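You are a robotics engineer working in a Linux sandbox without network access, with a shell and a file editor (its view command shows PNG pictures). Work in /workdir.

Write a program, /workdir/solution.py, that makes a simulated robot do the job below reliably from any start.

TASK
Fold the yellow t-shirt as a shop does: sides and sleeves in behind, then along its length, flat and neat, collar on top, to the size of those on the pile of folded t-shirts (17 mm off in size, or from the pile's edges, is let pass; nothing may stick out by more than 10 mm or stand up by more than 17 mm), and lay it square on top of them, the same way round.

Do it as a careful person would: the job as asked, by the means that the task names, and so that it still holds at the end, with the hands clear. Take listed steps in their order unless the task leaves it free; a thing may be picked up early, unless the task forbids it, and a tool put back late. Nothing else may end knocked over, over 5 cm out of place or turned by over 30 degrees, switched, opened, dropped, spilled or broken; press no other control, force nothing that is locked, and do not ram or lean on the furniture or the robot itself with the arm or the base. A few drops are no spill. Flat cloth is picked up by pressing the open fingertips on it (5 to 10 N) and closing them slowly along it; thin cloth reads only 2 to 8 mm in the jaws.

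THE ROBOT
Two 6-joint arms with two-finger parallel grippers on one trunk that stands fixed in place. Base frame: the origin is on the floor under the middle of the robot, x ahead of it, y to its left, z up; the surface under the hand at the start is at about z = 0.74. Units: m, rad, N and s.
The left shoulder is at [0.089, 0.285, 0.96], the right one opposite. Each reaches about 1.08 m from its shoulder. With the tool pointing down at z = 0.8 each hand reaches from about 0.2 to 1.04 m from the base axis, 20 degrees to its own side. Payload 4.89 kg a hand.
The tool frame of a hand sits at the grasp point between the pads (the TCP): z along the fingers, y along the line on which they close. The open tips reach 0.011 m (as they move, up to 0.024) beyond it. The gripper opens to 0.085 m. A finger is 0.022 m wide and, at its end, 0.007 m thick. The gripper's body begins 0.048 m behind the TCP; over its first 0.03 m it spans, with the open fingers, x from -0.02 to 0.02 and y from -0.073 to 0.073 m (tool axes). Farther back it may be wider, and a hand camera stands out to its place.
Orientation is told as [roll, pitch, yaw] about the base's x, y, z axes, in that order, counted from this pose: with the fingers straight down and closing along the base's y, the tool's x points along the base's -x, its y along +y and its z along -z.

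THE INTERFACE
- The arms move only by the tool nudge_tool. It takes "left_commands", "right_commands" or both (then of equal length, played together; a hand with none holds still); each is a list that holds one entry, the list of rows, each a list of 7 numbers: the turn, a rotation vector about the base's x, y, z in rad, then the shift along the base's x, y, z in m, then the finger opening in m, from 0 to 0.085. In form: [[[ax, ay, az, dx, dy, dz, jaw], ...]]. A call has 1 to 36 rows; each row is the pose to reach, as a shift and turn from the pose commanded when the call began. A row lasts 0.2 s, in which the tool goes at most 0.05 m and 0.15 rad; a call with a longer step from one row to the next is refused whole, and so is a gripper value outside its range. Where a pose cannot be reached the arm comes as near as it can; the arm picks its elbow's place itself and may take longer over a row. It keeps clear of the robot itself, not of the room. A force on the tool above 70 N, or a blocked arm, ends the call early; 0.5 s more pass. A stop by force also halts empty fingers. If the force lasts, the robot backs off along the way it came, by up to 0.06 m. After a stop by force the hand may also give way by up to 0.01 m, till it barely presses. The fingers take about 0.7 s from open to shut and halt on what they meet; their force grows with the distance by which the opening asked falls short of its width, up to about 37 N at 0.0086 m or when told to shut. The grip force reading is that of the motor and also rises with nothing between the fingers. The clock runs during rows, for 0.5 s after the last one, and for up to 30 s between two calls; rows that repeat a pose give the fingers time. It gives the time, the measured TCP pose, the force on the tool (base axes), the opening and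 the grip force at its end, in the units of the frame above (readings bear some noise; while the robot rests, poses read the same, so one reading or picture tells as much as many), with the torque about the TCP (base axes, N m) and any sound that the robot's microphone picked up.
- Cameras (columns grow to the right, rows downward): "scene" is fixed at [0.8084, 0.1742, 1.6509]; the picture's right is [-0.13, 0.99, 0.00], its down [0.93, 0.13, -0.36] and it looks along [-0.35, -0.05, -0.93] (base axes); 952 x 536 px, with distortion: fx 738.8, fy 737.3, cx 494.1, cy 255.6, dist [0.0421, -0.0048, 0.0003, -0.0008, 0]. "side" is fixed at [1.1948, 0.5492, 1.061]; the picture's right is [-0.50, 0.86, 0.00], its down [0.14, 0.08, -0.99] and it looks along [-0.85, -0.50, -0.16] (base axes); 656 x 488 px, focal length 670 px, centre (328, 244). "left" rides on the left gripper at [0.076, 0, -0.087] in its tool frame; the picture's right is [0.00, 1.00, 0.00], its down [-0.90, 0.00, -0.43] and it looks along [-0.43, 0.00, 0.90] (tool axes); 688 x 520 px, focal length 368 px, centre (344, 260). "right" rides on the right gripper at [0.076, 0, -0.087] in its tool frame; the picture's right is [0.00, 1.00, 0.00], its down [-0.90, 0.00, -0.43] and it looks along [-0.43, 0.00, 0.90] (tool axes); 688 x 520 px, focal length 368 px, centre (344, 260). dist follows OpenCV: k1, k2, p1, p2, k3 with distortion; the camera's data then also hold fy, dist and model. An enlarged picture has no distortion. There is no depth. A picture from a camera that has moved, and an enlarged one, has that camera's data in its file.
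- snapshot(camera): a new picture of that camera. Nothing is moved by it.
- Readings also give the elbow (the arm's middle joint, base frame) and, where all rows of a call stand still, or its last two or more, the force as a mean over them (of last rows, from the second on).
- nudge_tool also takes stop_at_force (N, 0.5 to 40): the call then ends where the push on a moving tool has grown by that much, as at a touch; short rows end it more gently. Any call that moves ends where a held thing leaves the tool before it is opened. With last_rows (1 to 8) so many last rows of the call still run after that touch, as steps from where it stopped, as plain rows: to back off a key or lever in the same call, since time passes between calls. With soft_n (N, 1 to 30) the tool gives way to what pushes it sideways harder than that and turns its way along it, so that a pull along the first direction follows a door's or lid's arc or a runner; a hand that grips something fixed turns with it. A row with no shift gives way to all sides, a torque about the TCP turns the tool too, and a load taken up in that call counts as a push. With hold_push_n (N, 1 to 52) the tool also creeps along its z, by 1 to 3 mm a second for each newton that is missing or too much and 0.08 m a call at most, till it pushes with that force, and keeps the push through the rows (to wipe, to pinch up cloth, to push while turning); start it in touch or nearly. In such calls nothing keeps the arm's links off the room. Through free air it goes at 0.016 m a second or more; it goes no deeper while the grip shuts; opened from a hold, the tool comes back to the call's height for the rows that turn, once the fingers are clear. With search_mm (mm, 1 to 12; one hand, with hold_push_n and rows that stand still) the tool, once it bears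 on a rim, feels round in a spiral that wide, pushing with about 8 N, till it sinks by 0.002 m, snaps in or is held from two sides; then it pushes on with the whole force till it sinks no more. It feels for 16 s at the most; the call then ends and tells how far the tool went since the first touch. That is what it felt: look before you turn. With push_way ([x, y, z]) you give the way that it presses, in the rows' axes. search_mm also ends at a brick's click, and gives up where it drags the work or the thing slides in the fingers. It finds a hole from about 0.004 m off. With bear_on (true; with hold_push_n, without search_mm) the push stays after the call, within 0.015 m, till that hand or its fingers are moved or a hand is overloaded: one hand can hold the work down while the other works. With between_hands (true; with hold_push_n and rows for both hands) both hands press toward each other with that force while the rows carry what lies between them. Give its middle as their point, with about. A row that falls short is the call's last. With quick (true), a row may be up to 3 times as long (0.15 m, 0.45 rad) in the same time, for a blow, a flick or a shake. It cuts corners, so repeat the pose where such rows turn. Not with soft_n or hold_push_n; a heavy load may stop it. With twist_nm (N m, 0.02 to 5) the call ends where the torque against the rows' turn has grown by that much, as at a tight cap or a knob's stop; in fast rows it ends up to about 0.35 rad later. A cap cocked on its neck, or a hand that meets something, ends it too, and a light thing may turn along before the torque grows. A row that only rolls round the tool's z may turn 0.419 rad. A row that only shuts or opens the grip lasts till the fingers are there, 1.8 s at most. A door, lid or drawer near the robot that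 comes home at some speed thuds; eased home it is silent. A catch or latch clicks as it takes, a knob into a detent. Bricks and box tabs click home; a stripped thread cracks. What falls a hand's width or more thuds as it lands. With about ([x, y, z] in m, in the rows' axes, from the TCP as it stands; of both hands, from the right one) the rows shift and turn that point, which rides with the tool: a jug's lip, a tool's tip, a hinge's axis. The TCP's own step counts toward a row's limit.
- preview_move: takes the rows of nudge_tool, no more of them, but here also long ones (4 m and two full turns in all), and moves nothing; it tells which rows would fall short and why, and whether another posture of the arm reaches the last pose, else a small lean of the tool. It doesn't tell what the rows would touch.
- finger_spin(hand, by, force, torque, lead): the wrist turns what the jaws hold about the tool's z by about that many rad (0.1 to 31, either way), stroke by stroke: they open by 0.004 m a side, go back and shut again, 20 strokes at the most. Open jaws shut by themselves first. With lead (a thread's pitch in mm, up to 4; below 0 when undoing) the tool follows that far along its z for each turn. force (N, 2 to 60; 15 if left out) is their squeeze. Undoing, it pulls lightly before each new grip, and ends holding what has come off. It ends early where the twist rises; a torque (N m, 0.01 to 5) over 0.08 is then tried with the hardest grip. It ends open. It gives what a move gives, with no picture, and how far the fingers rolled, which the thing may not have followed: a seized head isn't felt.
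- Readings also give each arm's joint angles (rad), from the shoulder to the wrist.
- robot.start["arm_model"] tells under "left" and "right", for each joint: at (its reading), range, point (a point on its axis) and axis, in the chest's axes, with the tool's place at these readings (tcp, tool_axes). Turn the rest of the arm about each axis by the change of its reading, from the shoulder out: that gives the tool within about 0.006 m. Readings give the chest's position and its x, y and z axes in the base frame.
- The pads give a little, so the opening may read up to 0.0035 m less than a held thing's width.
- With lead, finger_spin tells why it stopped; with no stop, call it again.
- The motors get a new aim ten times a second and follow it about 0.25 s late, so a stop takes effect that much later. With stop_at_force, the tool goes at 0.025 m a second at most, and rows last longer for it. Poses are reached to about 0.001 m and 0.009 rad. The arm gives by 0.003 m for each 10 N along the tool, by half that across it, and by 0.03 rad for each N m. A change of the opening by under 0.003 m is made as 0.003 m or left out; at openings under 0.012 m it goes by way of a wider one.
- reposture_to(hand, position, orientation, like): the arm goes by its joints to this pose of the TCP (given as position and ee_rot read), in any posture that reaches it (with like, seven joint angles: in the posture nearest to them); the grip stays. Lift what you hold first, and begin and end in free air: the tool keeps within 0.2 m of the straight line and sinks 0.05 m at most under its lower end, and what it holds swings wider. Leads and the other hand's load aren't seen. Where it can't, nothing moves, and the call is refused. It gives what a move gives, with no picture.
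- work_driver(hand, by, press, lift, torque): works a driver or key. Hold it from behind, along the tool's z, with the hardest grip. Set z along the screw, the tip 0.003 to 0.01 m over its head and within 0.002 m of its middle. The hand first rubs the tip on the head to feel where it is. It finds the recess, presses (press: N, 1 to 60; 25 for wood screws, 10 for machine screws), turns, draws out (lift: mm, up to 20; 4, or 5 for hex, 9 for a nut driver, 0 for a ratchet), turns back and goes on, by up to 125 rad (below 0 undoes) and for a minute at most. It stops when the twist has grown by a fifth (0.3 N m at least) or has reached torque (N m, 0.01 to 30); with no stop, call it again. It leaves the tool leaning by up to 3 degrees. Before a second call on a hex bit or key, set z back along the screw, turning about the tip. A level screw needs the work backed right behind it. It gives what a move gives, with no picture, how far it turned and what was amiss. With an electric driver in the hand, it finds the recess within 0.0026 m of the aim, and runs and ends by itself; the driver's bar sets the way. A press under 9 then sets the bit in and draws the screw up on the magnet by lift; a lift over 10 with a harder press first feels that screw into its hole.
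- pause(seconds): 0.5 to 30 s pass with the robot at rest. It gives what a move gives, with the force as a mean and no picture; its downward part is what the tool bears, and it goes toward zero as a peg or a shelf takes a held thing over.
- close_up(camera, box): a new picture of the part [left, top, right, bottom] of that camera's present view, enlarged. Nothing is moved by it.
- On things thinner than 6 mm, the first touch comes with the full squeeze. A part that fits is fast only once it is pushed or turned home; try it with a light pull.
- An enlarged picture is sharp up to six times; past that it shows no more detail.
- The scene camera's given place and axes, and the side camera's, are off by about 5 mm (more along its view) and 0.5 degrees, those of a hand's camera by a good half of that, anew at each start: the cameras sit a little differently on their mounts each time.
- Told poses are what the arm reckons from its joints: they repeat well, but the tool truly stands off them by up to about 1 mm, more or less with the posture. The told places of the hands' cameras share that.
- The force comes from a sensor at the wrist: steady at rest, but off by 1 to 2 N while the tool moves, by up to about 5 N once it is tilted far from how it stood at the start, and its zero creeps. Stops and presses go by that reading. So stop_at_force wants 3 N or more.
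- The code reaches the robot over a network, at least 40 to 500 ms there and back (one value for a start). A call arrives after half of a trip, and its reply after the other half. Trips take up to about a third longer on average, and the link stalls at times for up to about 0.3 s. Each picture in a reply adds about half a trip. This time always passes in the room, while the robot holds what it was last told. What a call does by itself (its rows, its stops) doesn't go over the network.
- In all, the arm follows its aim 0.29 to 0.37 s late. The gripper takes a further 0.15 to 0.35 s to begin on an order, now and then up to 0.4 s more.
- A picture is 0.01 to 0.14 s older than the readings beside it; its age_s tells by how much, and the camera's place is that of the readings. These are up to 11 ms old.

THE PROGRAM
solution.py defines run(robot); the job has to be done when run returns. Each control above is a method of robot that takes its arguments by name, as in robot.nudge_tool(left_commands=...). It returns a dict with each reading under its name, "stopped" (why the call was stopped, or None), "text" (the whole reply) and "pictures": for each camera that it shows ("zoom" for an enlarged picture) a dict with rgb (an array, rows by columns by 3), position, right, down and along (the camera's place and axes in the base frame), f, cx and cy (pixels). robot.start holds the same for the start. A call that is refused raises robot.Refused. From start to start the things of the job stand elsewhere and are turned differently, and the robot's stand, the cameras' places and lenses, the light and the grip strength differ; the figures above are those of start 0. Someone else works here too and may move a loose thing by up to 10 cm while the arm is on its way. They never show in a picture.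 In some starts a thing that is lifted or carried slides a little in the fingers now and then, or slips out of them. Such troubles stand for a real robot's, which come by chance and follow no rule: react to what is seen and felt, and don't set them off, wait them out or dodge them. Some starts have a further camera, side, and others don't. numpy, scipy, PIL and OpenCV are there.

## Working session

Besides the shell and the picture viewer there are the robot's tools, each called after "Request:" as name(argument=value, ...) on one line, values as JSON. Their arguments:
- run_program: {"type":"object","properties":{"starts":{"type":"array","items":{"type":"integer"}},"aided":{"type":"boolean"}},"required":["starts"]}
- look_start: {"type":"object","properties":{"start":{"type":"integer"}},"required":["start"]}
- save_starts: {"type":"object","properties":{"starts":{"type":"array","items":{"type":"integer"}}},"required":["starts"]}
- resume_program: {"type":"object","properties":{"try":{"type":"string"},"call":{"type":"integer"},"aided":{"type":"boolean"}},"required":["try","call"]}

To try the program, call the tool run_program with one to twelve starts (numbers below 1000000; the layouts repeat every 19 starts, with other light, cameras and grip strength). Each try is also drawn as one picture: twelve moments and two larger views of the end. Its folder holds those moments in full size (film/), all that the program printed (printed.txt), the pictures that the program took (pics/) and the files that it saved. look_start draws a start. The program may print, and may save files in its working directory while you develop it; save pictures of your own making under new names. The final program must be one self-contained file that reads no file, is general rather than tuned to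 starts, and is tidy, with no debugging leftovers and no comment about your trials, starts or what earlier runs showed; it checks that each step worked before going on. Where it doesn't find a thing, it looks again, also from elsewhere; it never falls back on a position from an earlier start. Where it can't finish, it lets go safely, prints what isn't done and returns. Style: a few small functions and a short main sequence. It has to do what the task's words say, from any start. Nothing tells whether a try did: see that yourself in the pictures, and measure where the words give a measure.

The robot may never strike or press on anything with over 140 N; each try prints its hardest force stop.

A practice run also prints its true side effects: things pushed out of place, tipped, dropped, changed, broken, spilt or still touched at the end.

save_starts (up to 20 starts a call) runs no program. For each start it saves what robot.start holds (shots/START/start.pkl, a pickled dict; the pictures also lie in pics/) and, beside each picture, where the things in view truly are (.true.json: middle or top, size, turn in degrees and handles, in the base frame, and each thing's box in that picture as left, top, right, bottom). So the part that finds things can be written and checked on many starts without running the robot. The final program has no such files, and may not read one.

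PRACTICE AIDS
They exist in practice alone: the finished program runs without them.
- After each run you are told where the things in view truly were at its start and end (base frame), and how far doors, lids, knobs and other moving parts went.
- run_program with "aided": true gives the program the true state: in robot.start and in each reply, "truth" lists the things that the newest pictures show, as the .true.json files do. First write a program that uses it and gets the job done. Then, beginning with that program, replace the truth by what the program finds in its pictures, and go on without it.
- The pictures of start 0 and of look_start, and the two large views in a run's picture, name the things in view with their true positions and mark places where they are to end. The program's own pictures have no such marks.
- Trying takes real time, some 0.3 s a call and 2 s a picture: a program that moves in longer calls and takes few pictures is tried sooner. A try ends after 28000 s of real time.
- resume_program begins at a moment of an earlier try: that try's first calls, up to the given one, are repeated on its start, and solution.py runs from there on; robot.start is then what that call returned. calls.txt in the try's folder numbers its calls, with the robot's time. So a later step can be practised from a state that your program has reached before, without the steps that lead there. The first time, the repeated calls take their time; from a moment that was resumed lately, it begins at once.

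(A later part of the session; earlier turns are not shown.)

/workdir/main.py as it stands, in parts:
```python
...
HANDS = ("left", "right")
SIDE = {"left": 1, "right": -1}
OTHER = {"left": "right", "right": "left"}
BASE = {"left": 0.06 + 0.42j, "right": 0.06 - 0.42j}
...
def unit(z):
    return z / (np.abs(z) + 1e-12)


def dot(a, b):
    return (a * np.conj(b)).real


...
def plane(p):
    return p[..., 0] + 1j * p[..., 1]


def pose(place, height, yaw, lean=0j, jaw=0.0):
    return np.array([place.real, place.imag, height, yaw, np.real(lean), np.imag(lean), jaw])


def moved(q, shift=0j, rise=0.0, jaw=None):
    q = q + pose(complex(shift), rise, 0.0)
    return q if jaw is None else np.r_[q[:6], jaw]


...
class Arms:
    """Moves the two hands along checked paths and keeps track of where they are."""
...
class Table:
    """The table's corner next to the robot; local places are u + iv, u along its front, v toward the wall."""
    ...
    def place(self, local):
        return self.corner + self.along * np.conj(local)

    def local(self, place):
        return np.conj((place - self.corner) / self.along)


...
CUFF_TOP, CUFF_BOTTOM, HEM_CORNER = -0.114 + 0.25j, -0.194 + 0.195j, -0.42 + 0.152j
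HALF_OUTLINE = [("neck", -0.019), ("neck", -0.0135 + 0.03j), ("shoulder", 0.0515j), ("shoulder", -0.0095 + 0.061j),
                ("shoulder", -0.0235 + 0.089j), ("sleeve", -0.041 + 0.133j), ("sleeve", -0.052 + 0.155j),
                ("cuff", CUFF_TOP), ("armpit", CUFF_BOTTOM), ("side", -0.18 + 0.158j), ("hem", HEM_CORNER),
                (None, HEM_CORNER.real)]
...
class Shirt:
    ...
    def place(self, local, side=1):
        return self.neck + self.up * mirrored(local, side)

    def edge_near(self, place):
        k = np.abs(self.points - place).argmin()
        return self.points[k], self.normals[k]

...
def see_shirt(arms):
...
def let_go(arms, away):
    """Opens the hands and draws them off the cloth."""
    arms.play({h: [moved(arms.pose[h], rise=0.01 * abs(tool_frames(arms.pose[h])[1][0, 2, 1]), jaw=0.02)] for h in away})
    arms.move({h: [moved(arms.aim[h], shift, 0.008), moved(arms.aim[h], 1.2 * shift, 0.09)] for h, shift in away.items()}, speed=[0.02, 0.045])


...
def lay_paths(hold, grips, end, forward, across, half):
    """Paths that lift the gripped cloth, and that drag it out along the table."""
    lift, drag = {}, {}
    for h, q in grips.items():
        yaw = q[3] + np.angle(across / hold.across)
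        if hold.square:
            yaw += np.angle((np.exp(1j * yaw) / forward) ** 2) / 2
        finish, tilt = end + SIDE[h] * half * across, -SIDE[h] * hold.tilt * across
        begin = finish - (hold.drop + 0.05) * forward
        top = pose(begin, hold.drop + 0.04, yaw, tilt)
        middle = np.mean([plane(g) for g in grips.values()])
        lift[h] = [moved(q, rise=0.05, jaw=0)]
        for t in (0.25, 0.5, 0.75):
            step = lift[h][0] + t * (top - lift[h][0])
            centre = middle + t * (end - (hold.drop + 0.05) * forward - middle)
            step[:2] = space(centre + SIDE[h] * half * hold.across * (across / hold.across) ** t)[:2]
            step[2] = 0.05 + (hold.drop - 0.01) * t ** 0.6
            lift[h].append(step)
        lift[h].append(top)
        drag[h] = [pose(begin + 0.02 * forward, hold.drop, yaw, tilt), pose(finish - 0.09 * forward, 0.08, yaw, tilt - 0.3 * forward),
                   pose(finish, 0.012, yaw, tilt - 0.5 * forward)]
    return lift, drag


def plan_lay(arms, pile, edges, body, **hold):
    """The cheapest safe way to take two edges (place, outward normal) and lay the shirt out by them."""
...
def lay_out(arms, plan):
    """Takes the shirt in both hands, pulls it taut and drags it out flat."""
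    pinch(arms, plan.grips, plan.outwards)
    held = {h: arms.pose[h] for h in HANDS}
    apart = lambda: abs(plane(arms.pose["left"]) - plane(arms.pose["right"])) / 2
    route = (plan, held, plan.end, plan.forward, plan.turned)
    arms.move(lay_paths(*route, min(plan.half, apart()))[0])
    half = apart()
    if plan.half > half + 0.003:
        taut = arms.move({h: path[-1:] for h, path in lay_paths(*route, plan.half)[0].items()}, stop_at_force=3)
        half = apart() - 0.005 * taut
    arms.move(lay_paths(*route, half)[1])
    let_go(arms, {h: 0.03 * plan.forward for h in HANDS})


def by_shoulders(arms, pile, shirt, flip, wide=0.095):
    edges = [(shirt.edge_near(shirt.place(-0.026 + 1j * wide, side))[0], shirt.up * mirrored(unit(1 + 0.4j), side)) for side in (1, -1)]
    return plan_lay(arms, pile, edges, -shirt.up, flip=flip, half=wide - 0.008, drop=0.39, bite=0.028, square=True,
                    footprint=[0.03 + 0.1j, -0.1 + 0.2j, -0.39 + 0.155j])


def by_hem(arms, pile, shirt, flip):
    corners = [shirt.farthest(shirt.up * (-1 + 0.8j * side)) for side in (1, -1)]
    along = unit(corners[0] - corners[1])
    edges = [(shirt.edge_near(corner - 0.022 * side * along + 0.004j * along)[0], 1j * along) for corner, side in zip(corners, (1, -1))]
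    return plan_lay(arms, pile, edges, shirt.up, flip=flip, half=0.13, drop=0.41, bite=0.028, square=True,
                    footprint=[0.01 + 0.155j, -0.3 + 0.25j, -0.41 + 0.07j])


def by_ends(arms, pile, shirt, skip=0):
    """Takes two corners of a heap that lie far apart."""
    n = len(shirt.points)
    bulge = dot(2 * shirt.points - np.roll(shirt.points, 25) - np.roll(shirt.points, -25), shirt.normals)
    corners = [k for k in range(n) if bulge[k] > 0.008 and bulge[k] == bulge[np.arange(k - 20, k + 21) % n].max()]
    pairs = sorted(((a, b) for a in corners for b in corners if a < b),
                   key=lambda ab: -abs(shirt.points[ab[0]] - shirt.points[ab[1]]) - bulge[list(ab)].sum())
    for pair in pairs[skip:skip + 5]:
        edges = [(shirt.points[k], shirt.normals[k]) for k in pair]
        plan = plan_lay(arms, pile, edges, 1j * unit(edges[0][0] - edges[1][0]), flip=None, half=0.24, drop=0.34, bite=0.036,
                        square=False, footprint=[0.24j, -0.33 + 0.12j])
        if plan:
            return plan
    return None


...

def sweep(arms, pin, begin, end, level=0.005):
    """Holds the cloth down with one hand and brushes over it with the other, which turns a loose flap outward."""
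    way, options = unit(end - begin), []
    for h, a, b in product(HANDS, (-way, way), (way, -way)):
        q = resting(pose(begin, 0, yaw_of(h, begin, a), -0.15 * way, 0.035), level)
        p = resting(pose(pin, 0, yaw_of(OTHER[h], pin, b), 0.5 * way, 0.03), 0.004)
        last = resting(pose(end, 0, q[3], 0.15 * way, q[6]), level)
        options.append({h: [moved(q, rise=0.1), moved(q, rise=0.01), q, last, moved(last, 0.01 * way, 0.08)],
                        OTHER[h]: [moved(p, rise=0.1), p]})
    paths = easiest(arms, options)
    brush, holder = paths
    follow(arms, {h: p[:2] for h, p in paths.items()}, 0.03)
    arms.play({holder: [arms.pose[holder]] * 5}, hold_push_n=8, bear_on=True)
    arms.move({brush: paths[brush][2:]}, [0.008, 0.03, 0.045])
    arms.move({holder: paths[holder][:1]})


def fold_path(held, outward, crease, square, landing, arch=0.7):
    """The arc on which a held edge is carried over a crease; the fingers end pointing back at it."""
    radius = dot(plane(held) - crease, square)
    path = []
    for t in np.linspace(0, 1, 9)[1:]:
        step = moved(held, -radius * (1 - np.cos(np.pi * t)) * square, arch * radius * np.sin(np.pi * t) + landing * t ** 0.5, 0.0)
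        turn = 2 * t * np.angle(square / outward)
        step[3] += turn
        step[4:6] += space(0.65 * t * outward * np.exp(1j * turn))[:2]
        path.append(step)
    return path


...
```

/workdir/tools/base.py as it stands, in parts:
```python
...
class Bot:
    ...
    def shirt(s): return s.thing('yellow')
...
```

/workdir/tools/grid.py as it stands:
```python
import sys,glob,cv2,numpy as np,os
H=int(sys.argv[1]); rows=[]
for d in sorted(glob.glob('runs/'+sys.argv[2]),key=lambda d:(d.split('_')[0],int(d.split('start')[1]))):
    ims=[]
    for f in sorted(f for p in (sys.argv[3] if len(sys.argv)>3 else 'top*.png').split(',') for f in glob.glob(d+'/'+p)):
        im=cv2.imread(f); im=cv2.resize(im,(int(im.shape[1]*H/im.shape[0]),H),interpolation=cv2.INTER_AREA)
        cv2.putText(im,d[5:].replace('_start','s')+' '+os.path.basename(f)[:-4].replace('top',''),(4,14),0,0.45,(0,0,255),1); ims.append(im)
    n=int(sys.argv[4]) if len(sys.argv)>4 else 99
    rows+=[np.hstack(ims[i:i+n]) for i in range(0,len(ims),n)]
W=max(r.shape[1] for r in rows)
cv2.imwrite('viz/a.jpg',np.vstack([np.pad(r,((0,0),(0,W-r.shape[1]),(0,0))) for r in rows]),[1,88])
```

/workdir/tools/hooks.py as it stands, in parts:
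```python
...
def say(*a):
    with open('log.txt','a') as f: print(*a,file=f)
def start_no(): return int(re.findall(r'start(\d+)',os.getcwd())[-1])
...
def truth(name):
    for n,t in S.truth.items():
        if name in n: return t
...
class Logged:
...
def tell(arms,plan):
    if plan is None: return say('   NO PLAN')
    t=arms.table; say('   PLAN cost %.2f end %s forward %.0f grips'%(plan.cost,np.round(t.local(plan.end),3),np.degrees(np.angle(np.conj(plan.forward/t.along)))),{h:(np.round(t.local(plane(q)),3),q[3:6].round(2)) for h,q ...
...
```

View /workdir/viz/a.jpg

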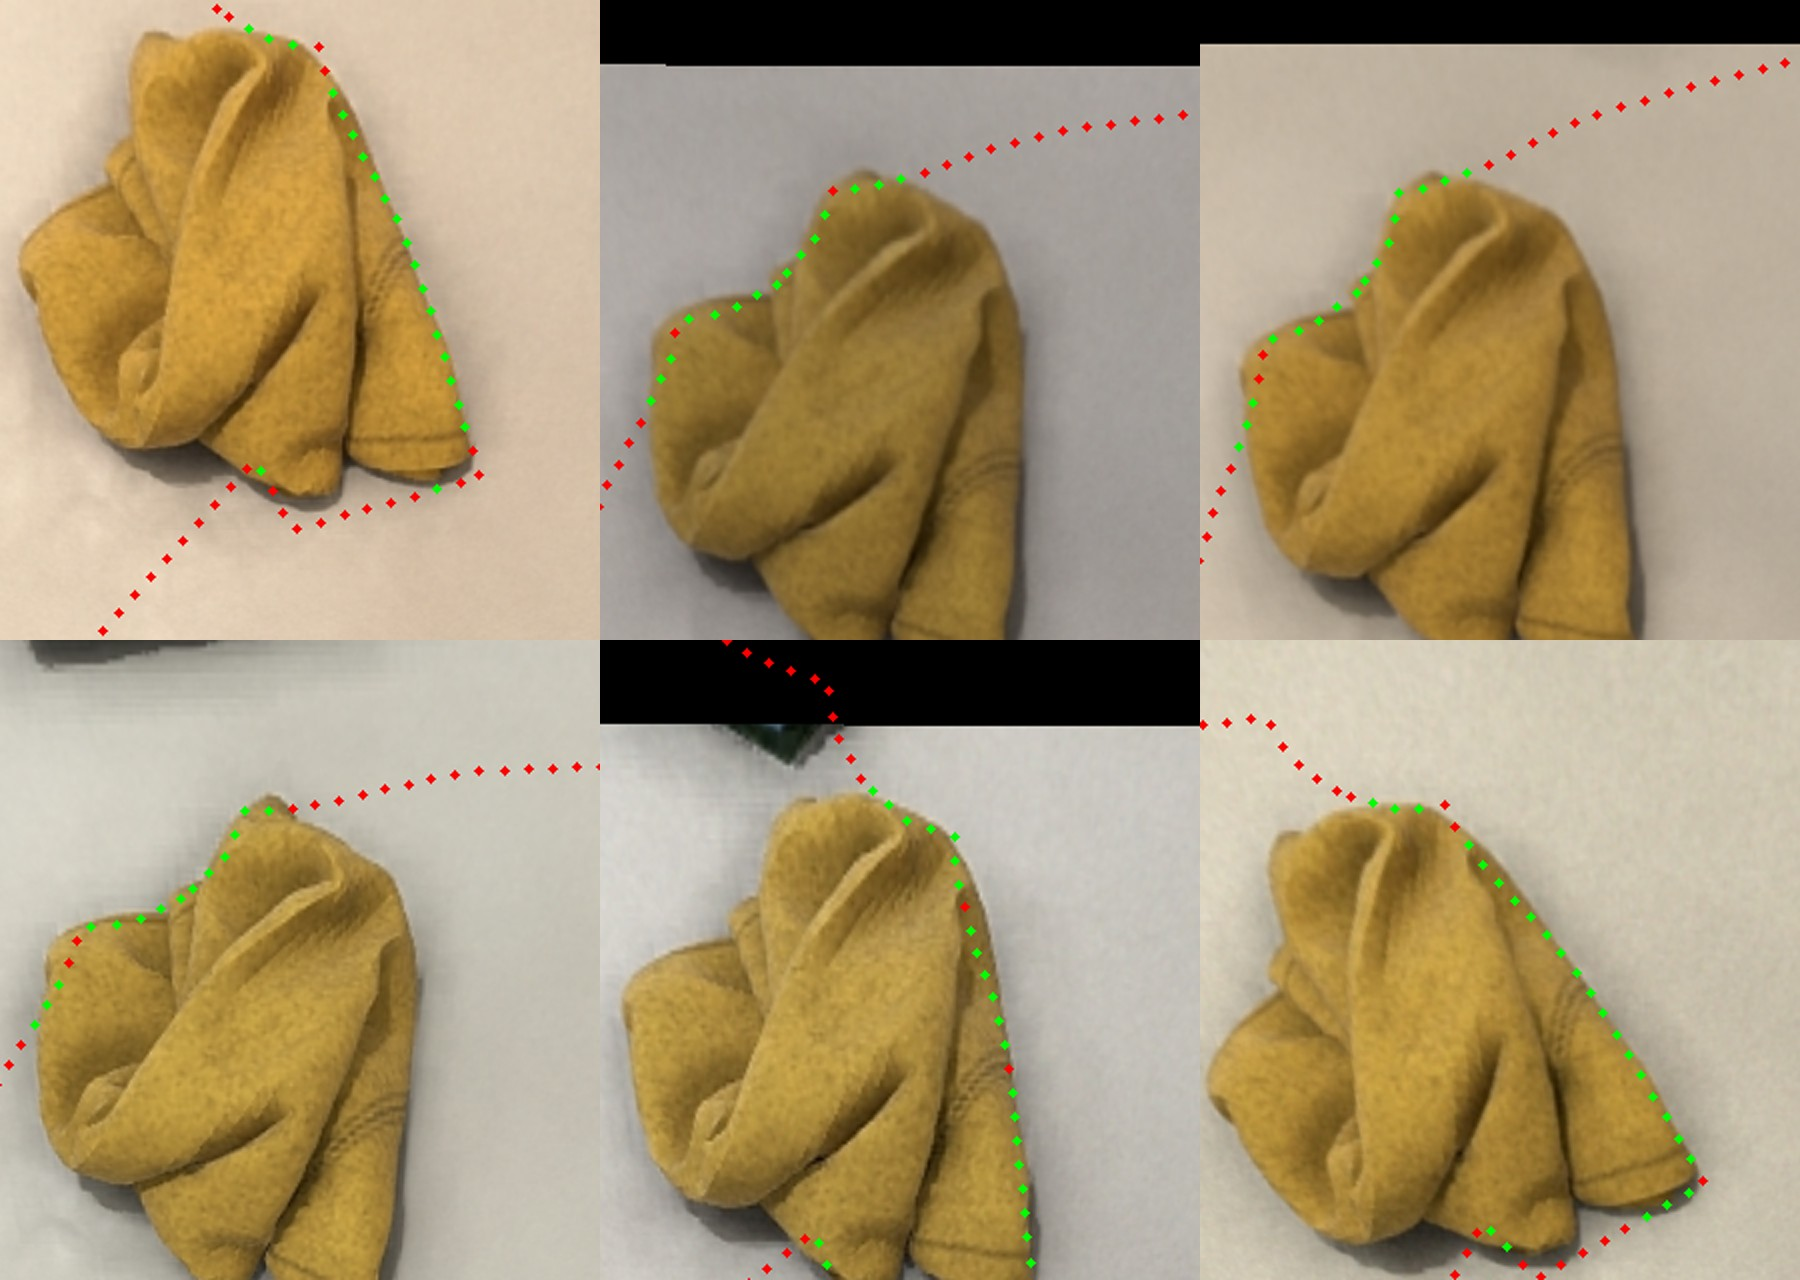

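```bash
cd /workdir && python3 - <<'EOF'
s=open('main.py').read()
s=s.replace('''        finish, tilt = end + SIDE[h] * half * across, -SIDE[h] * hold.tilt * across
        begin = finish - (hold.drop + 0.05) * forward
        top = pose(begin, hold.drop + 0.04, yaw, tilt)
''','''        finish, tilt = end + SIDE[h] * half * across, -SIDE[h] * hold.tilt * across
        begin = finish - (hold.drop + 0.05) * forward
        top = pose(begin, hold.drop + 0.04, yaw, -SIDE[h] * max(hold.tilt, 0.7 * hold.splay) * across)
        splay = hold.splay * SIDE[h] * np.sign(dot(across, 1j * forward))
''')
s=s.replace('''        drag[h] = [pose(begin + 0.02 * forward, hold.drop, yaw, tilt), pose(finish - 0.09 * forward, 0.08, yaw, tilt - 0.3 * forward),
                   pose(finish, 0.012, yaw, tilt - 0.5 * forward)]
''','''        drag[h] = [moved(top, 0.02 * forward, -0.04), pose(finish - 0.09 * forward, 0.08, yaw + 0.7 * splay, tilt - 0.3 * forward * np.exp(1j * splay)),
                   pose(finish, 0.012, yaw + splay, tilt - 0.55 * forward * np.exp(1j * splay))]
''')
s=s.replace("half = apart() - 0.005 * taut","half = apart() - 0.008 * taut")
s=s.replace("let_go(arms, {h: 0.03 * plan.forward for h in HANDS})","let_go(arms, {h: -0.035 * unit(plane(arms.pose[h][4:6])) for h in HANDS})")
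i=s.index('def by_shoulders'); j=s.index('def by_hem')
s=s[:i]+'''def by_shoulders(arms, pile, shirt, flip, wide=0.175):
    line = np.array([z for _, z in HALF_OUTLINE[3:8]])
    below, splay = np.interp(wide, line.imag, line.real), np.interp(wide, [0.1, 0.17], [0.38, 0.55])
    edges = [(shirt.edge_near(shirt.place(below + 1j * wide, side))[0], shirt.up * np.exp(1j * side * splay)) for side in (1, -1)]
    footprint = [z - below + 0.024 for z in (0.05j, CUFF_TOP, HEM_CORNER)]
    return plan_lay(arms, pile, edges, -shirt.up, flip=flip, half=wide + 0.01, drop=0.41 + below, bite=0.028, square=True, splay=splay,
                    footprint=footprint)


'''+s[j:]
s=s.replace("drop=0.41, bite=0.028, square=True,","drop=0.41, bite=0.028, square=True, splay=0.0,")
s=s.replace("square=False, footprint","square=False, splay=0.0, footprint")
i=s.index('def sweep(arms'); j=s.index('def fold_path')
s=s[:i]+s[j:]
open('main.py','w').write(s)
EOF
cat >> tools/hooks.py <<'EOF'
def heap_AB(shirt):
    oc=plane(np.array(truth('yellow')['own_corners'])); r=unit((oc[2]-oc[3])/(0.021+0.190j))
    H=lambda z:oc[3]+r*(z-(0.691-0.036j))
    n=len(shirt.points); bulge=dot(2*shirt.points-np.roll(shirt.points,25)-np.roll(shirt.points,-25),shirt.normals)
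    out=[]
    for z in (0.706-0.071j,0.622+0.161j):
        k=np.where(abs(shirt.points-H(z))<0.03,bulge,-1).argmax(); out.append((shirt.points[k],shirt.normals[k]))
    return out
def by_AB(arms,shirt,face_up):
    A,B=heap_AB(shirt)
    return plan_lay(arms,None,[B,A],1j*unit(B[0]-A[0]),flip=not face_up,half=0.24,drop=0.34,bite=0.036,square=False,splay=0.0,footprint=[0.24j,-0.33+0.12j])
EOF
cat > solution.py <<'EOF'
import sys; sys.path.insert(0,'/workdir/tools')
from hooks import *
V={0:(True,[.175,.175]),19:(True,[.15,.15]),38:(False,[.175,.175]),3:(True,[.2,.2]),22:(False,[.15,.2]),41:(False,[.2,.175])}
def run(robot):
    robot=Logged(robot); up,wides=V[start_no()]
    arms=Arms(robot,Table([robot.start['pictures'][c] for c in ('scene','left','right')]))
    try:
        plan=by_AB(arms,see_shirt(arms),up); tell(arms,plan); lay_out(arms,plan)
        for w in wides:
            plan=by_shoulders(arms,None,see_shirt(arms),True,w); tell(arms,plan)
            if plan is None: return
            lay_out(arms,plan)
    except Setback as e:
        say('SETBACK',e,arms.reading['text'])
        if any(arms.pose[h][6]==0 for h in HANDS): let_go(arms,{h:0j for h in HANDS})
    see_shirt(arms)
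EOF
for st in 0 38; do python3 tools/mock2.py $st '011_start0/pics/00[24]_right.png' '011_start0/pics/02[02]_right.png' '011_start0/pics/02[02]_right.png' 2>&1 | grep -v SHIRT; done; for st in 3 22; do python3 tools/mock2.py $st '011_start3/pics/00[24]_right.png' '011_start3/pics/02[02]_right.png' '011_start3/pics/06[0-9]_right.png' 2>&1 | grep -v SHIRT; done
```

```text
begin Sat Dec 26 04:11:55 2026
   PLAN cost 0.02 end (0.405+0.32j) forward 20 grips {'left': (np.complex128(0.359+0.145j), array([ 0.57,  0.01, -0.05])), 'right': (np.complex128(0.269+0.341j), array([ 0.34, -0.02,  0.05]))}
   PLAN cost 0.29 end (0.39+0.305j) forward 5 grips {'left': (np.complex128(0.151+0.186j), array([-0.83,  0.04,  0.03])), 'right': (np.complex128(0.33+0.48j), array([ 0.27, -0.01,  0.05]))}
   PLAN cost 0.29 end (0.39+0.305j) forward 5 grips {'left': (np.complex128(0.151+0.186j), array([-0.83,  0.04,  0.03])), 'right': (np.complex128(0.33+0.48j), array([ 0.27, -0.01,  0.05]))}
clock 73.2
begin Sat Dec 26 04:12:00 2026
   PLAN cost 1.96 end (0.03+0.275j) forward -180 grips {'left': (np.complex128(0.359+0.145j), array([ 0.57,  0.01, -0.05])), 'right': (np.complex128(0.269+0.341j), array([ 0.34, -0.02,  0.05]))}
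   PLAN cost 0.29 end (0.39+0.305j) forward 5 grips {'left': (np.complex128(0.151+0.186j), array([-0.83,  0.04,  0.03])), 'right': (np.complex128(0.33+0.48j), array([ 0.27, -0.01,  0.05]))}
   PLAN cost 0.29 end (0.39+0.305j) forward 5 grips {'left': (np.complex128(0.151+0.186j), array([-0.83,  0.04,  0.03])), 'right': (np.complex128(0.33+0.48j), array([ 0.27, -0.01,  0.05]))}
clock 74.0
/workdir/main.py:495: RuntimeWarning: invalid value encountered in divide
  turned = hold.body * across / hold.across
/workdir/main.py:499: RuntimeWarning: divide by zero encountered in divide
  cost = (np.angle(across / hold.across) / 1.5) ** 2 + (np.angle(across / 1j) / 1.2) ** 4 + 0 * ends.real
Traceback (most recent call last):
  File "/workdir/tools/mock2.py", line 34, in <module>
    m=Mock(st,pics); solution.run(m); print('clock',m.st['clock']); os.system(r'grep -v "^\[" log.txt | grep -v "   K " | cut -c1-250')
                     ~~~~~~~~~~~~^^^
  File "/workdir/solution.py", line 8, in run
    plan=by_AB(arms,see_shirt(arms),up); tell(arms,plan); lay_out(arms,plan)
                                                          ~~~~~~~^^^^^^^^^^^
  File "/workdir/main.py", line 563, in lay_out
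    pinch(arms, plan.grips, plan.outwards)
                ^^^^^^^^^^
AttributeError: 'NoneType' object has no attribute 'grips'
/workdir/main.py:495: RuntimeWarning: invalid value encountered in divide
  turned = hold.body * across / hold.across
/workdir/main.py:499: RuntimeWarning: divide by zero encountered in divide
  cost = (np.angle(across / hold.across) / 1.5) ** 2 + (np.angle(across / 1j) / 1.2) ** 4 + 0 * ends.real
Traceback (most recent call last):
  File "/workdir/tools/mock2.py", line 34, in <module>
    m=Mock(st,pics); solution.run(m); print('clock',m.st['clock']); os.system(r'grep -v "^\[" log.txt | grep -v "   K " | cut -c1-250')
                     ~~~~~~~~~~~~^^^
  File "/workdir/solution.py", line 8, in run
    plan=by_AB(arms,see_shirt(arms),up); tell(arms,plan); lay_out(arms,plan)
                                                          ~~~~~~~^^^^^^^^^^^
  File "/workdir/main.py", line 563, in lay_out
    pinch(arms, plan.grips, plan.outwards)
                ^^^^^^^^^^
AttributeError: 'NoneType' object has no attribute 'grips'
```

```bash
cd /workdir && ls runs/011_start3/pics | grep png; grep -m2 '   K' runs/011_start3/log.txt; grep SHIRT /tmp/runs/999_start3/log.txt | cut -c1-80
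```

```text
000_left.png
000_right.png
000_scene.png
000_side.png
002_right.png
005_right.png
018_right.png
021_right.png
035_right.png
037_right.png
051_right.png
053_right.png
067_right.png
069_right.png
      K [[0.718, 0.084, 0.741], [0.744, 0.146, 0.741], [0.759, 0.185, 0.745], [0.694, 0.005, 0.741]] n [0.804, 0.171, 0.741] top 0.813 open 0.24 size None
      K [[0.718, 0.084, 0.741], [0.744, 0.146, 0.741], [0.759, 0.185, 0.745], [0.694, 0.005, 0.741]] n [0.804, 0.171, 0.741] top 0.813 open 0.24 size None
   SHIRT area 0.080 up False score 129 {'neck': (0.89, 0.43), 'shoulder': (0.82,
```

```bash
cd /workdir && for st in 3 22; do python3 tools/mock2.py $st '011_start3/pics/00[25]_right.png' '011_start3/pics/0[12][81]_right.png' '011_start3/pics/06[0-9]_right.png' 2>&1 | grep -v SHIRT; done
```

```text
begin Sat Dec 26 04:12:20 2026
   PLAN cost 0.01 end (0.39+0.32j) forward 30 grips {'left': (np.complex128(0.423+0.086j), array([ 0.33,  0.  , -0.05])), 'right': (np.complex128(0.289+0.255j), array([ 0.15, -0.01,  0.05]))}
   PLAN cost 0.21 end (0.375+0.29j) forward 10 grips {'left': (np.complex128(0.151+0.138j), array([-0.97,  0.04,  0.03])), 'right': (np.complex128(0.283+0.489j), array([ 0.13, -0.01,  0.05]))}
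   PLAN cost 7.14 end (0.135+0.2j) forward -150 grips {'left': (np.complex128(0.452+0.114j), array([-0.62, -0.03, -0.04])), 'right': (np.complex128(0.316+0.444j), array([-1.72, -0.05,  0.01]))}
clock 74.2
begin Sat Dec 26 04:12:24 2026
   PLAN cost 3.10 end (0.03+0.275j) forward -180 grips {'left': (np.complex128(0.423+0.086j), array([ 0.33,  0.  , -0.05])), 'right': (np.complex128(0.289+0.255j), array([ 0.15, -0.01,  0.05]))}
   PLAN cost 0.23 end (0.42+0.29j) forward 16 grips {'left': (np.complex128(0.139+0.195j), array([-0.93,  0.04,  0.03])), 'right': (np.complex128(0.239+0.469j), array([ 0.08, -0.  ,  0.05]))}
   PLAN cost 7.14 end (0.135+0.2j) forward -150 grips {'left': (np.complex128(0.452+0.114j), array([-0.62, -0.03, -0.04])), 'right': (np.complex128(0.316+0.444j), array([-1.72, -0.05,  0.01]))}
clock 75.2
```

Request:
run_program(starts=[0,19,38,3,22,41], aided=true)

```text
start 0: the program ran to its end; ended at 101 s after 40 calls; force stops 0; side effects: none; picture: runs/017_start0/film.png
truly, at the start (base frame, m): yellow t-shirt middle [0.686, 0.063, 0.766], its own corners (two of the hem, then the upper outer ends) [[0.696, 0.046, 0.741], [0.706, 0.113, 0.741], [0.712, 0.154, 0.745], [0.691, -0.036, 0.741]], the middle of its top edge [0.759, 0.152, 0.741], 24% lying open; folded blue t-shirt middle [0.931, 0.26, 0.771], turned -137.0 degrees
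truly, at the end (base frame, m): yellow t-shirt middle [0.642, -0.03, 0.744], its own corners (two of the hem, then the upper outer ends) [[0.886, -0.078, 0.75], [0.774, 0.194, 0.753], [0.461, 0.148, 0.756], [0.657, -0.275, 0.751]], the middle of its top edge [0.475, -0.104, 0.742], 91% lying open

start 19: the program ran to its end; ended at 92 s after 40 calls; force stops 0; side effects: none; picture: runs/017_start19/film.png
truly, at the start (base frame, m): yellow t-shirt middle [0.686, 0.063, 0.766], its own corners (two of the hem, then the upper outer ends) [[0.696, 0.046, 0.741], [0.706, 0.113, 0.741], [0.712, 0.154, 0.745], [0.691, -0.036, 0.741]], the middle of its top edge [0.759, 0.152, 0.741], 24% lying open; folded blue t-shirt middle [0.931, 0.26, 0.771], turned -137.0 degrees; folded green t-shirt middle [0.939, 0.254, 0.75], turned -140.0 degrees
truly, at the end (base frame, m): yellow t-shirt middle [0.651, -0.05, 0.744], its own corners (two of the hem, then the upper outer ends) [[0.906, -0.063, 0.755], [0.758, 0.192, 0.751], [0.509, 0.085, 0.769], [0.68, -0.308, 0.748]], the middle of its top edge [0.489, -0.149, 0.742], 93% lying open

start 38: the program ran to its end; ended at 97 s after 39 calls; force stops 0; side effects: none; picture: runs/017_start38/film.png
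truly, at the start (base frame, m): yellow t-shirt middle [0.686, 0.063, 0.766], its own corners (two of the hem, then the upper outer ends) [[0.696, 0.046, 0.741], [0.706, 0.113, 0.741], [0.712, 0.154, 0.745], [0.691, -0.036, 0.741]], the middle of its top edge [0.759, 0.152, 0.741], 24% lying open; folded blue t-shirt middle [0.931, 0.26, 0.771], turned -137.0 degrees
truly, at the end (base frame, m): yellow t-shirt middle [0.674, -0.041, 0.744], its own corners (two of the hem, then the upper outer ends) [[0.463, -0.056, 0.742], [0.553, 0.203, 0.742], [0.881, 0.115, 0.754], [0.648, -0.301, 0.754]], the middle of its top edge [0.846, -0.133, 0.742], 94% lying open

start 3: the program ran to its end; ended at 97 s after 40 calls; force stops 0; side effects: none; picture: runs/017_start3/film.png
truly, at the start (base frame, m): yellow t-shirt middle [0.713, 0.102, 0.766], its own corners (two of the hem, then the upper outer ends) [[0.718, 0.084, 0.741], [0.744, 0.146, 0.741], [0.759, 0.185, 0.745], [0.694, 0.005, 0.741]], the middle of its top edge [0.804, 0.171, 0.741], 24% lying open
truly, at the end (base frame, m): yellow t-shirt middle [0.667, 0.034, 0.744], its own corners (two of the hem, then the upper outer ends) [[0.792, -0.187, 0.752], [0.925, 0.074, 0.742], [0.67, 0.297, 0.748], [0.495, -0.132, 0.757]], the middle of its top edge [0.505, 0.107, 0.743], 90% lying open

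start 22: the program ran to its end; ended at 104 s after 40 calls; force stops 0; side effects: none; picture: runs/017_start22/film.png
truly, at the start (base frame, m): yellow t-shirt middle [0.713, 0.102, 0.766], its own corners (two of the hem, then the upper outer ends) [[0.718, 0.084, 0.741], [0.744, 0.146, 0.741], [0.759, 0.185, 0.745], [0.694, 0.005, 0.741]], the middle of its top edge [0.804, 0.171, 0.741], 24% lying open
truly, at the end (base frame, m): yellow t-shirt middle [0.714, -0.021, 0.744], its own corners (two of the hem, then the upper outer ends) [[0.584, -0.2, 0.745], [0.451, 0.021, 0.752], [0.714, 0.159, 0.757], [0.907, -0.196, 0.759]], the middle of its top edge [0.888, 0.066, 0.742], 92% lying open

start 41: the program ran to its end; ended at 98 s after 40 calls; force stops 0; side effects: none; picture: runs/017_start41/film.png
truly, at the start (base frame, m): yellow t-shirt middle [0.713, 0.102, 0.766], its own corners (two of the hem, then the upper outer ends) [[0.718, 0.084, 0.741], [0.744, 0.146, 0.741], [0.759, 0.185, 0.745], [0.694, 0.005, 0.741]], the middle of its top edge [0.804, 0.171, 0.741], 24% lying open
truly, at the end (base frame, m): yellow t-shirt middle [0.744, -0.034, 0.744], its own corners (two of the hem, then the upper outer ends) [[0.583, -0.236, 0.743], [0.504, 0.049, 0.747], [0.774, 0.226, 0.751], [0.899, -0.236, 0.754]], the middle of its top edge [0.921, 0.018, 0.742], 93% lying open
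```

```bash
cd /workdir && python3 tools/grid.py 330 '017_*' 'top0[2-9]*.png'; grep -h "SETBACK\|NO PLAN" runs/017_*/log.txt | cut -c1-600
```

```text
SETBACK no room for a move clock: 89.4
SETBACK stopped in row 4 (right hand): the arm was blocked; the commanded pose is now the measured one clock: 86.6
```

View /workdir/viz/a.jpg

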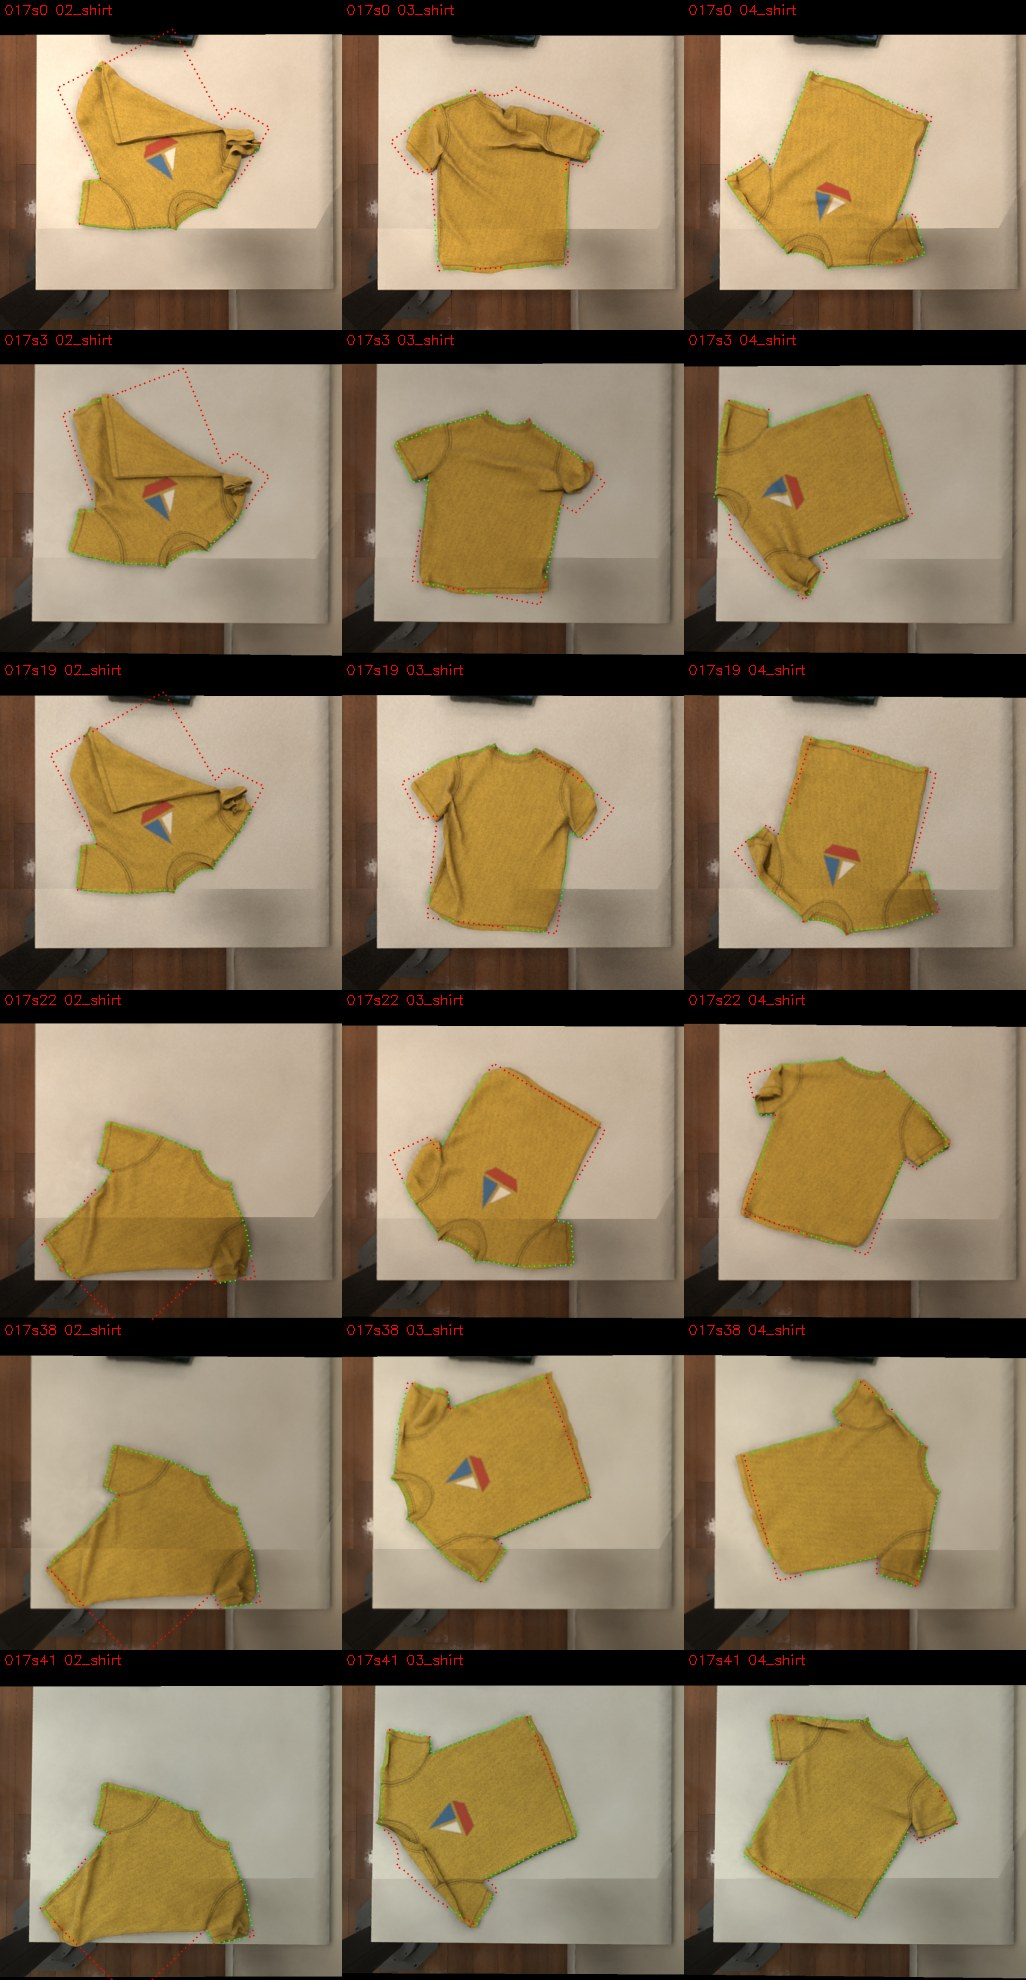

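```bash
cd /workdir
grep -l SETBACK runs/017_*/log.txt; for f in $(grep -l SETBACK runs/017_*/log.txt); do grep -v '   K' $f | grep -B7 -A3 SETBACK | cut -c1-260; done; grep -v '   K' runs/017_start38/log.txt | cut -c1-230 | tail -32; tail -3 runs/017_start38/calls.txt
```

```text
runs/017_start38/log.txt
runs/017_start41/log.txt
[29 t=73.7 w=642] travel<pinch<lay_out | l [0.627, 0.2466, 0.8732] F[0.1, 0.8, -0.3] j0.0367 | r [0.4801, -0.0645, 0.8732] F[0.2, -0.3, 0.6] j0.0367 
[30 t=75.8 w=663] pinch<lay_out | l [0.6281, 0.2468, 0.7648] F[-0.6, 0.7, 3.4] j0.0367 | r [0.4806, -0.0646, 0.7639] F[0.0, 0.0, 2.5] j0.0372 
[31 t=77.9 w=705] pinch<lay_out | l [0.6377, 0.2317, 0.7667] F[-0.6, 2.0, 4.7] j0.004 | r [0.4988, -0.062, 0.7658] F[-1.9, -0.1, 5.9] j0.0036 
[32 t=81.2 w=752] lay_out | l [0.5094, 0.2412, 1.1483] F[-0.5, 0.1, -0.5] j0.0036 | r [0.3388, -0.0558, 1.148] F[-0.3, 0.8, -0.3] j0.0036 
[33 t=83.1 w=772] lay_out | l [0.5181, 0.2569, 1.1475] F[-1.6, -2.0, -1.0] j0.0036 | r [0.3304, -0.0699, 1.1476] F[0.4, 2.6, -0.3] j0.0036 stopped in row 1 (right hand): the force on the tool changed by as much as was asked; the commanded pose now l
[34 t=86.7 w=820] lay_out | l [0.8565, 0.0466, 0.7761] F[-1.4, -0.7, 0.6] j0.0036 | r [0.6863, -0.2657, 0.7736] F[-0.4, 3.0, 0.5] j0.004 
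[35 t=89.4 w=851] let_go<lay_out | l [0.8564, 0.0456, 0.7789] F[-0.4, 0.6, -0.5] j0.0195 | r [0.6863, -0.2654, 0.7777] F[-0.9, 1.8, 0.2] j0.0199 
SETBACK no room for a move clock: 89.4
left_position: [0.8564, 0.0456, 0.7789]
left_ee_rot: [0.272, 0.038, 2.107]
left_force: [-0.4, 0.6, -0.5]
[30 t=72.8 w=682] pinch<lay_out | l [0.6127, 0.2106, 0.7642] F[0.4, 0.2, 2.8] j0.0369 | r [0.5033, -0.1108, 0.7641] F[0.0, -0.1, 4.3] j0.0369 
[31 t=74.8 w=717] pinch<lay_out | l [0.6235, 0.1962, 0.7658] F[-0.6, 1.4, 5.9] j0.004 | r [0.5201, -0.1074, 0.766] F[-1.5, -1.1, 5.1] j0.0036 
[32 t=78.5 w=768] lay_out | l [0.4252, 0.0481, 1.1474] F[1.4, 0.1, 0.7] j0.0036 | r [0.513, -0.2773, 1.1476] F[-0.3, 0.1, -1.5] j0.0032 
[33 t=80.2 w=788] lay_out | l [0.4215, 0.0616, 1.1475] F[1.2, -2.2, 1.0] j0.004 | r [0.5167, -0.2921, 1.1472] F[-0.2, 1.5, -1.2] j0.0036 stopped in row 1 (left hand): the force on the tool changed by as much as was asked; the commanded pose now li
[34 t=83.4 w=836] lay_out | l [0.8164, 0.1567, 0.7728] F[1.6, -1.9, 0.5] j0.004 | r [0.8986, -0.18, 0.7748] F[0.3, 1.6, -1.5] j0.0036 
[35 t=85.1 w=855] let_go<lay_out | l [0.8165, 0.1567, 0.7782] F[0.8, -0.4, 1.1] j0.02 | r [0.8988, -0.1799, 0.7783] F[0.1, 0.0, -1.4] j0.0204 
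[36 t=86.6 w=870] let_go<lay_out | l [0.842, 0.1832, 0.8064] F[1.5, -0.8, 1.4] j0.02 | r [0.9188, -0.2023, 0.8002] F[0.3, 0.5, -0.5] j0.0204 stopped in row 4 (right hand): the arm was blocked; the commanded pose is now the measured one
SETBACK stopped in row 4 (right hand): the arm was blocked; the commanded pose is now the measured one clock: 86.6
left_position: [0.842, 0.1832, 0.8064]
left_ee_rot: [0.516, -0.215, 2.735]
left_force: [1.5, -0.8, 1.4]
[30 t=75.8 w=663] pinch<lay_out | l [0.6281, 0.2468, 0.7648] F[-0.6, 0.7, 3.4] j0.0367 | r [0.4806, -0.0646, 0.7639] F[0.0, 0.0, 2.5] j0.0372 
[31 t=77.9 w=705] pinch<lay_out | l [0.6377, 0.2317, 0.7667] F[-0.6, 2.0, 4.7] j0.004 | r [0.4988, -0.062, 0.7658] F[-1.9, -0.1, 5.9] j0.0036 
[32 t=81.2 w=752] lay_out | l [0.5094, 0.2412, 1.1483] F[-0.5, 0.1, -0.5] j0.0036 | r [0.3388, -0.0558, 1.148] F[-0.3, 0.8, -0.3] j0.0036 
[33 t=83.1 w=772] lay_out | l [0.5181, 0.2569, 1.1475] F[-1.6, -2.0, -1.0] j0.0036 | r [0.3304, -0.0699, 1.1476] F[0.4, 2.6, -0.3] j0.0036 stopped in row 1 (right hand): the force on the tool changed by as much as was asked; the c
[34 t=86.7 w=820] lay_out | l [0.8565, 0.0466, 0.7761] F[-1.4, -0.7, 0.6] j0.0036 | r [0.6863, -0.2657, 0.7736] F[-0.4, 3.0, 0.5] j0.004 
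[35 t=89.4 w=851] let_go<lay_out | l [0.8564, 0.0456, 0.7789] F[-0.4, 0.6, -0.5] j0.0195 | r [0.6863, -0.2654, 0.7777] F[-0.9, 1.8, 0.2] j0.0199 
SETBACK no room for a move clock: 89.4
left_position: [0.8564, 0.0456, 0.7789]
left_ee_rot: [0.272, 0.038, 2.107]
left_force: [-0.4, 0.6, -0.5]
left_ft_torque: [-0.07, -0.04, 0.05]
left_gripper_width: 0.0195
left_finger_force: 0.1
left_joint angles: [0.227, 1.325, 0.0, 0.332, 1.484, 1.356, 2.311]
left_elbow: [0.4599, 0.3201, 1.063]
right_position: [0.6863, -0.2654, 0.7777]
right_ee_rot: [0.506, 0.227, 0.122]
right_force: [-0.9, 1.8, 0.2]
right_ft_torque: [-0.23, -0.08, -0.03]
right_gripper_width: 0.0199
right_finger_force: 0.1
right_joint angles: [-0.133, 0.737, 0.0, 1.546, 1.932, 1.136, -0.272]
right_elbow: [0.3441, -0.4511, 1.275]
left joints allow a turn about the tool's z of: [5.236, -0.698]
right joints allow a turn about the tool's z of: [3.316, -2.793]
chest position: [0.0, -0.0, 0.9601]
chest axes: [[1.0, 0.0, 0.0], [0.0, 1.0, 0.0], [0.0, 0.0, 1.0]]
[36 t=94.7 w=874] travel<survey<see_shirt | l [0.4066, 0.6556, 1.0848] F[0.2, 0.2, -0.4] j0.0853 | r [0.634, -0.0537, 1.1635] F[0.3, -0.7, 0.3] j0.0853 
[37] snapshot {'camera': 'right'} survey<see_shirt
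[38 t=96.7 w=879] travel<survey<see_shirt | l [0.4065, 0.6572, 1.0846] F[0.5, 0.2, 0.2] j0.0853 | r [0.6243, -0.0635, 1.164] F[-0.6, 0.3, -0.4] j0.0853 
[39] snapshot {'camera': 'right'} survey<see_shirt
   SHIRT area 0.142 up False score 305 {'neck': (0.93, 0.97), 'shoulder': (0.76, 0.94), 'sleeve': (0.59, 0.65), 'cuff': (0.86, 0.86), 'armpit': (0.85, 0.19), 'side': (0.94, 0.72), 'hem': (0.02, 0.29)}
37 94.9 s snapshot
38 96.7 s nudge_tool
39 97.0 s snapshot
```

```bash
cd /workdir && sed -n '/SETBACK/,/chest axes/p' runs/017_start41/log.txt | grep -i "joint angles"; cat > tools/piles.py <<'EOF'
import sys,glob,json,pickle,re; sys.path[:0]=['/workdir/tools','/workdir']
from main import *
def pile_truth(i):
    out={}
    for f in glob.glob(f'/workdir/shots/{i}/pics/*.true.json'):
        for t in json.load(open(f))['things']: out[t['name']]=t
    return out
if __name__=='__main__':
  for i in range(19):
    s=pickle.load(open(f'shots/{i}/start.pkl','rb')); T=Table([s['pictures'][c] for c in ('scene','left','right')])
    t=pile_truth(i); b=t.get('folded blue t-shirt'); y=t['yellow t-shirt']
    lb={h:np.round(T.local(BASE[h]),2) for h in HANDS}
    if not b: print(i,'no pile',lb,list(t)); continue
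    c=complex(*b['centre'][:2]); up=1j*np.exp(1j*np.radians(b['yaw'])); up*=np.sign(dot(up,T.back))
    h=min(HANDS,key=lambda h:abs(c-BASE[h]))
    print(i,lb,'pile',np.round(T.local(c),3),'turn %.0f'%np.degrees(np.angle(up/T.back)),h,'centre %.2f collar %.2f fold %.2f'%tuple(abs(c+k*up-BASE[h]) for k in (0,.115,-.115)),'angle to arm %.0f'%np.degrees(np.angle(up/(c-BASE[h]))),'other %.2f'%abs(c-BASE[OTHER[h]]),'heap',np.round(T.local(complex(*y['centre'][:2])),2))
EOF
python3 tools/piles.py
```

```text
left_joint angles: [0.012, 1.187, 0.0, 0.559, 1.344, 1.176, 2.724]
right_joint angles: [0.023, 1.281, 0.0, 0.382, 1.522, 1.302, -0.749]
0 {'left': np.complex128(0.16-0.46j), 'right': np.complex128(-0.44+0.14j)} pile (0.66+0.272j) turn -2 left centre 0.89 collar 0.98 fold 0.80 angle to arm -37 other 1.11 heap (0.35+0.24j)
1 {'left': np.complex128(0.15-0.5j), 'right': np.complex128(-0.44+0.09j)} pile (0.714+0.192j) turn 7 left centre 0.89 collar 0.99 fold 0.80 angle to arm -32 other 1.16 heap (0.39+0.22j)
2 no pile {'left': np.complex128(0.16-0.46j), 'right': np.complex128(-0.44+0.13j)} ['yellow t-shirt']
3 no pile {'left': np.complex128(0.16-0.51j), 'right': np.complex128(-0.44+0.08j)} ['yellow t-shirt']
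4 no pile {'left': np.complex128(0.14-0.5j), 'right': np.complex128(-0.45+0.1j)} ['yellow t-shirt']
5 no pile {'left': np.complex128(-0.17-0.63j), 'right': np.complex128(-0.17+0.21j)} ['yellow t-shirt']
6 no pile {'left': np.complex128(-0.17-0.37j), 'right': np.complex128(-0.17+0.47j)} ['yellow t-shirt']
7 no pile {'left': np.complex128(-0.17-0.47j), 'right': np.complex128(-0.17+0.37j)} ['yellow t-shirt']
8 no pile {'left': np.complex128(-0.23-0.67j), 'right': np.complex128(-0.23+0.17j)} ['yellow t-shirt']
9 no pile {'left': np.complex128(-0.17-0.67j), 'right': np.complex128(-0.17+0.17j)} ['yellow t-shirt']
10 no pile {'left': np.complex128(0.14-0.45j), 'right': np.complex128(-0.45+0.15j)} ['yellow t-shirt']
11 {'left': np.complex128(0.16-0.55j), 'right': np.complex128(-0.44+0.04j)} pile (0.644+0.181j) turn -14 left centre 0.88 collar 0.96 fold 0.81 angle to arm -48 other 1.09 heap (0.32+0.25j)
12 no pile {'left': np.complex128(0.16-0.55j), 'right': np.complex128(-0.44+0.04j)} ['yellow t-shirt']
13 no pile {'left': np.complex128(0.16-0.55j), 'right': np.complex128(-0.44+0.04j)} ['yellow t-shirt']
14 {'left': np.complex128(0.14-0.35j), 'right': np.complex128(-0.45+0.25j)} pile (0.64+0.288j) turn -13 left centre 0.81 collar 0.89 fold 0.74 angle to arm -50 other 1.09 heap (0.38+0.14j)
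15 {'left': np.complex128(0.16-0.47j), 'right': np.complex128(-0.44+0.13j)} pile (0.671+0.18j) turn -16 left centre 0.83 collar 0.90 fold 0.77 angle to arm -54 other 1.11 heap (0.35+0.13j)
16 {'left': np.complex128(0.15-0.56j), 'right': np.complex128(-0.45+0.03j)} pile (0.65+0.166j) turn 15 left centre 0.89 collar 0.99 fold 0.78 angle to arm -20 other 1.11 heap (0.33+0.18j)
17 no pile {'left': np.complex128(0.16-0.55j), 'right': np.complex128(-0.44+0.04j)} ['yellow t-shirt']
18 no pile {'left': np.complex128(-0.23-0.67j), 'right': np.complex128(-0.23+0.17j)} ['yellow t-shirt']
```

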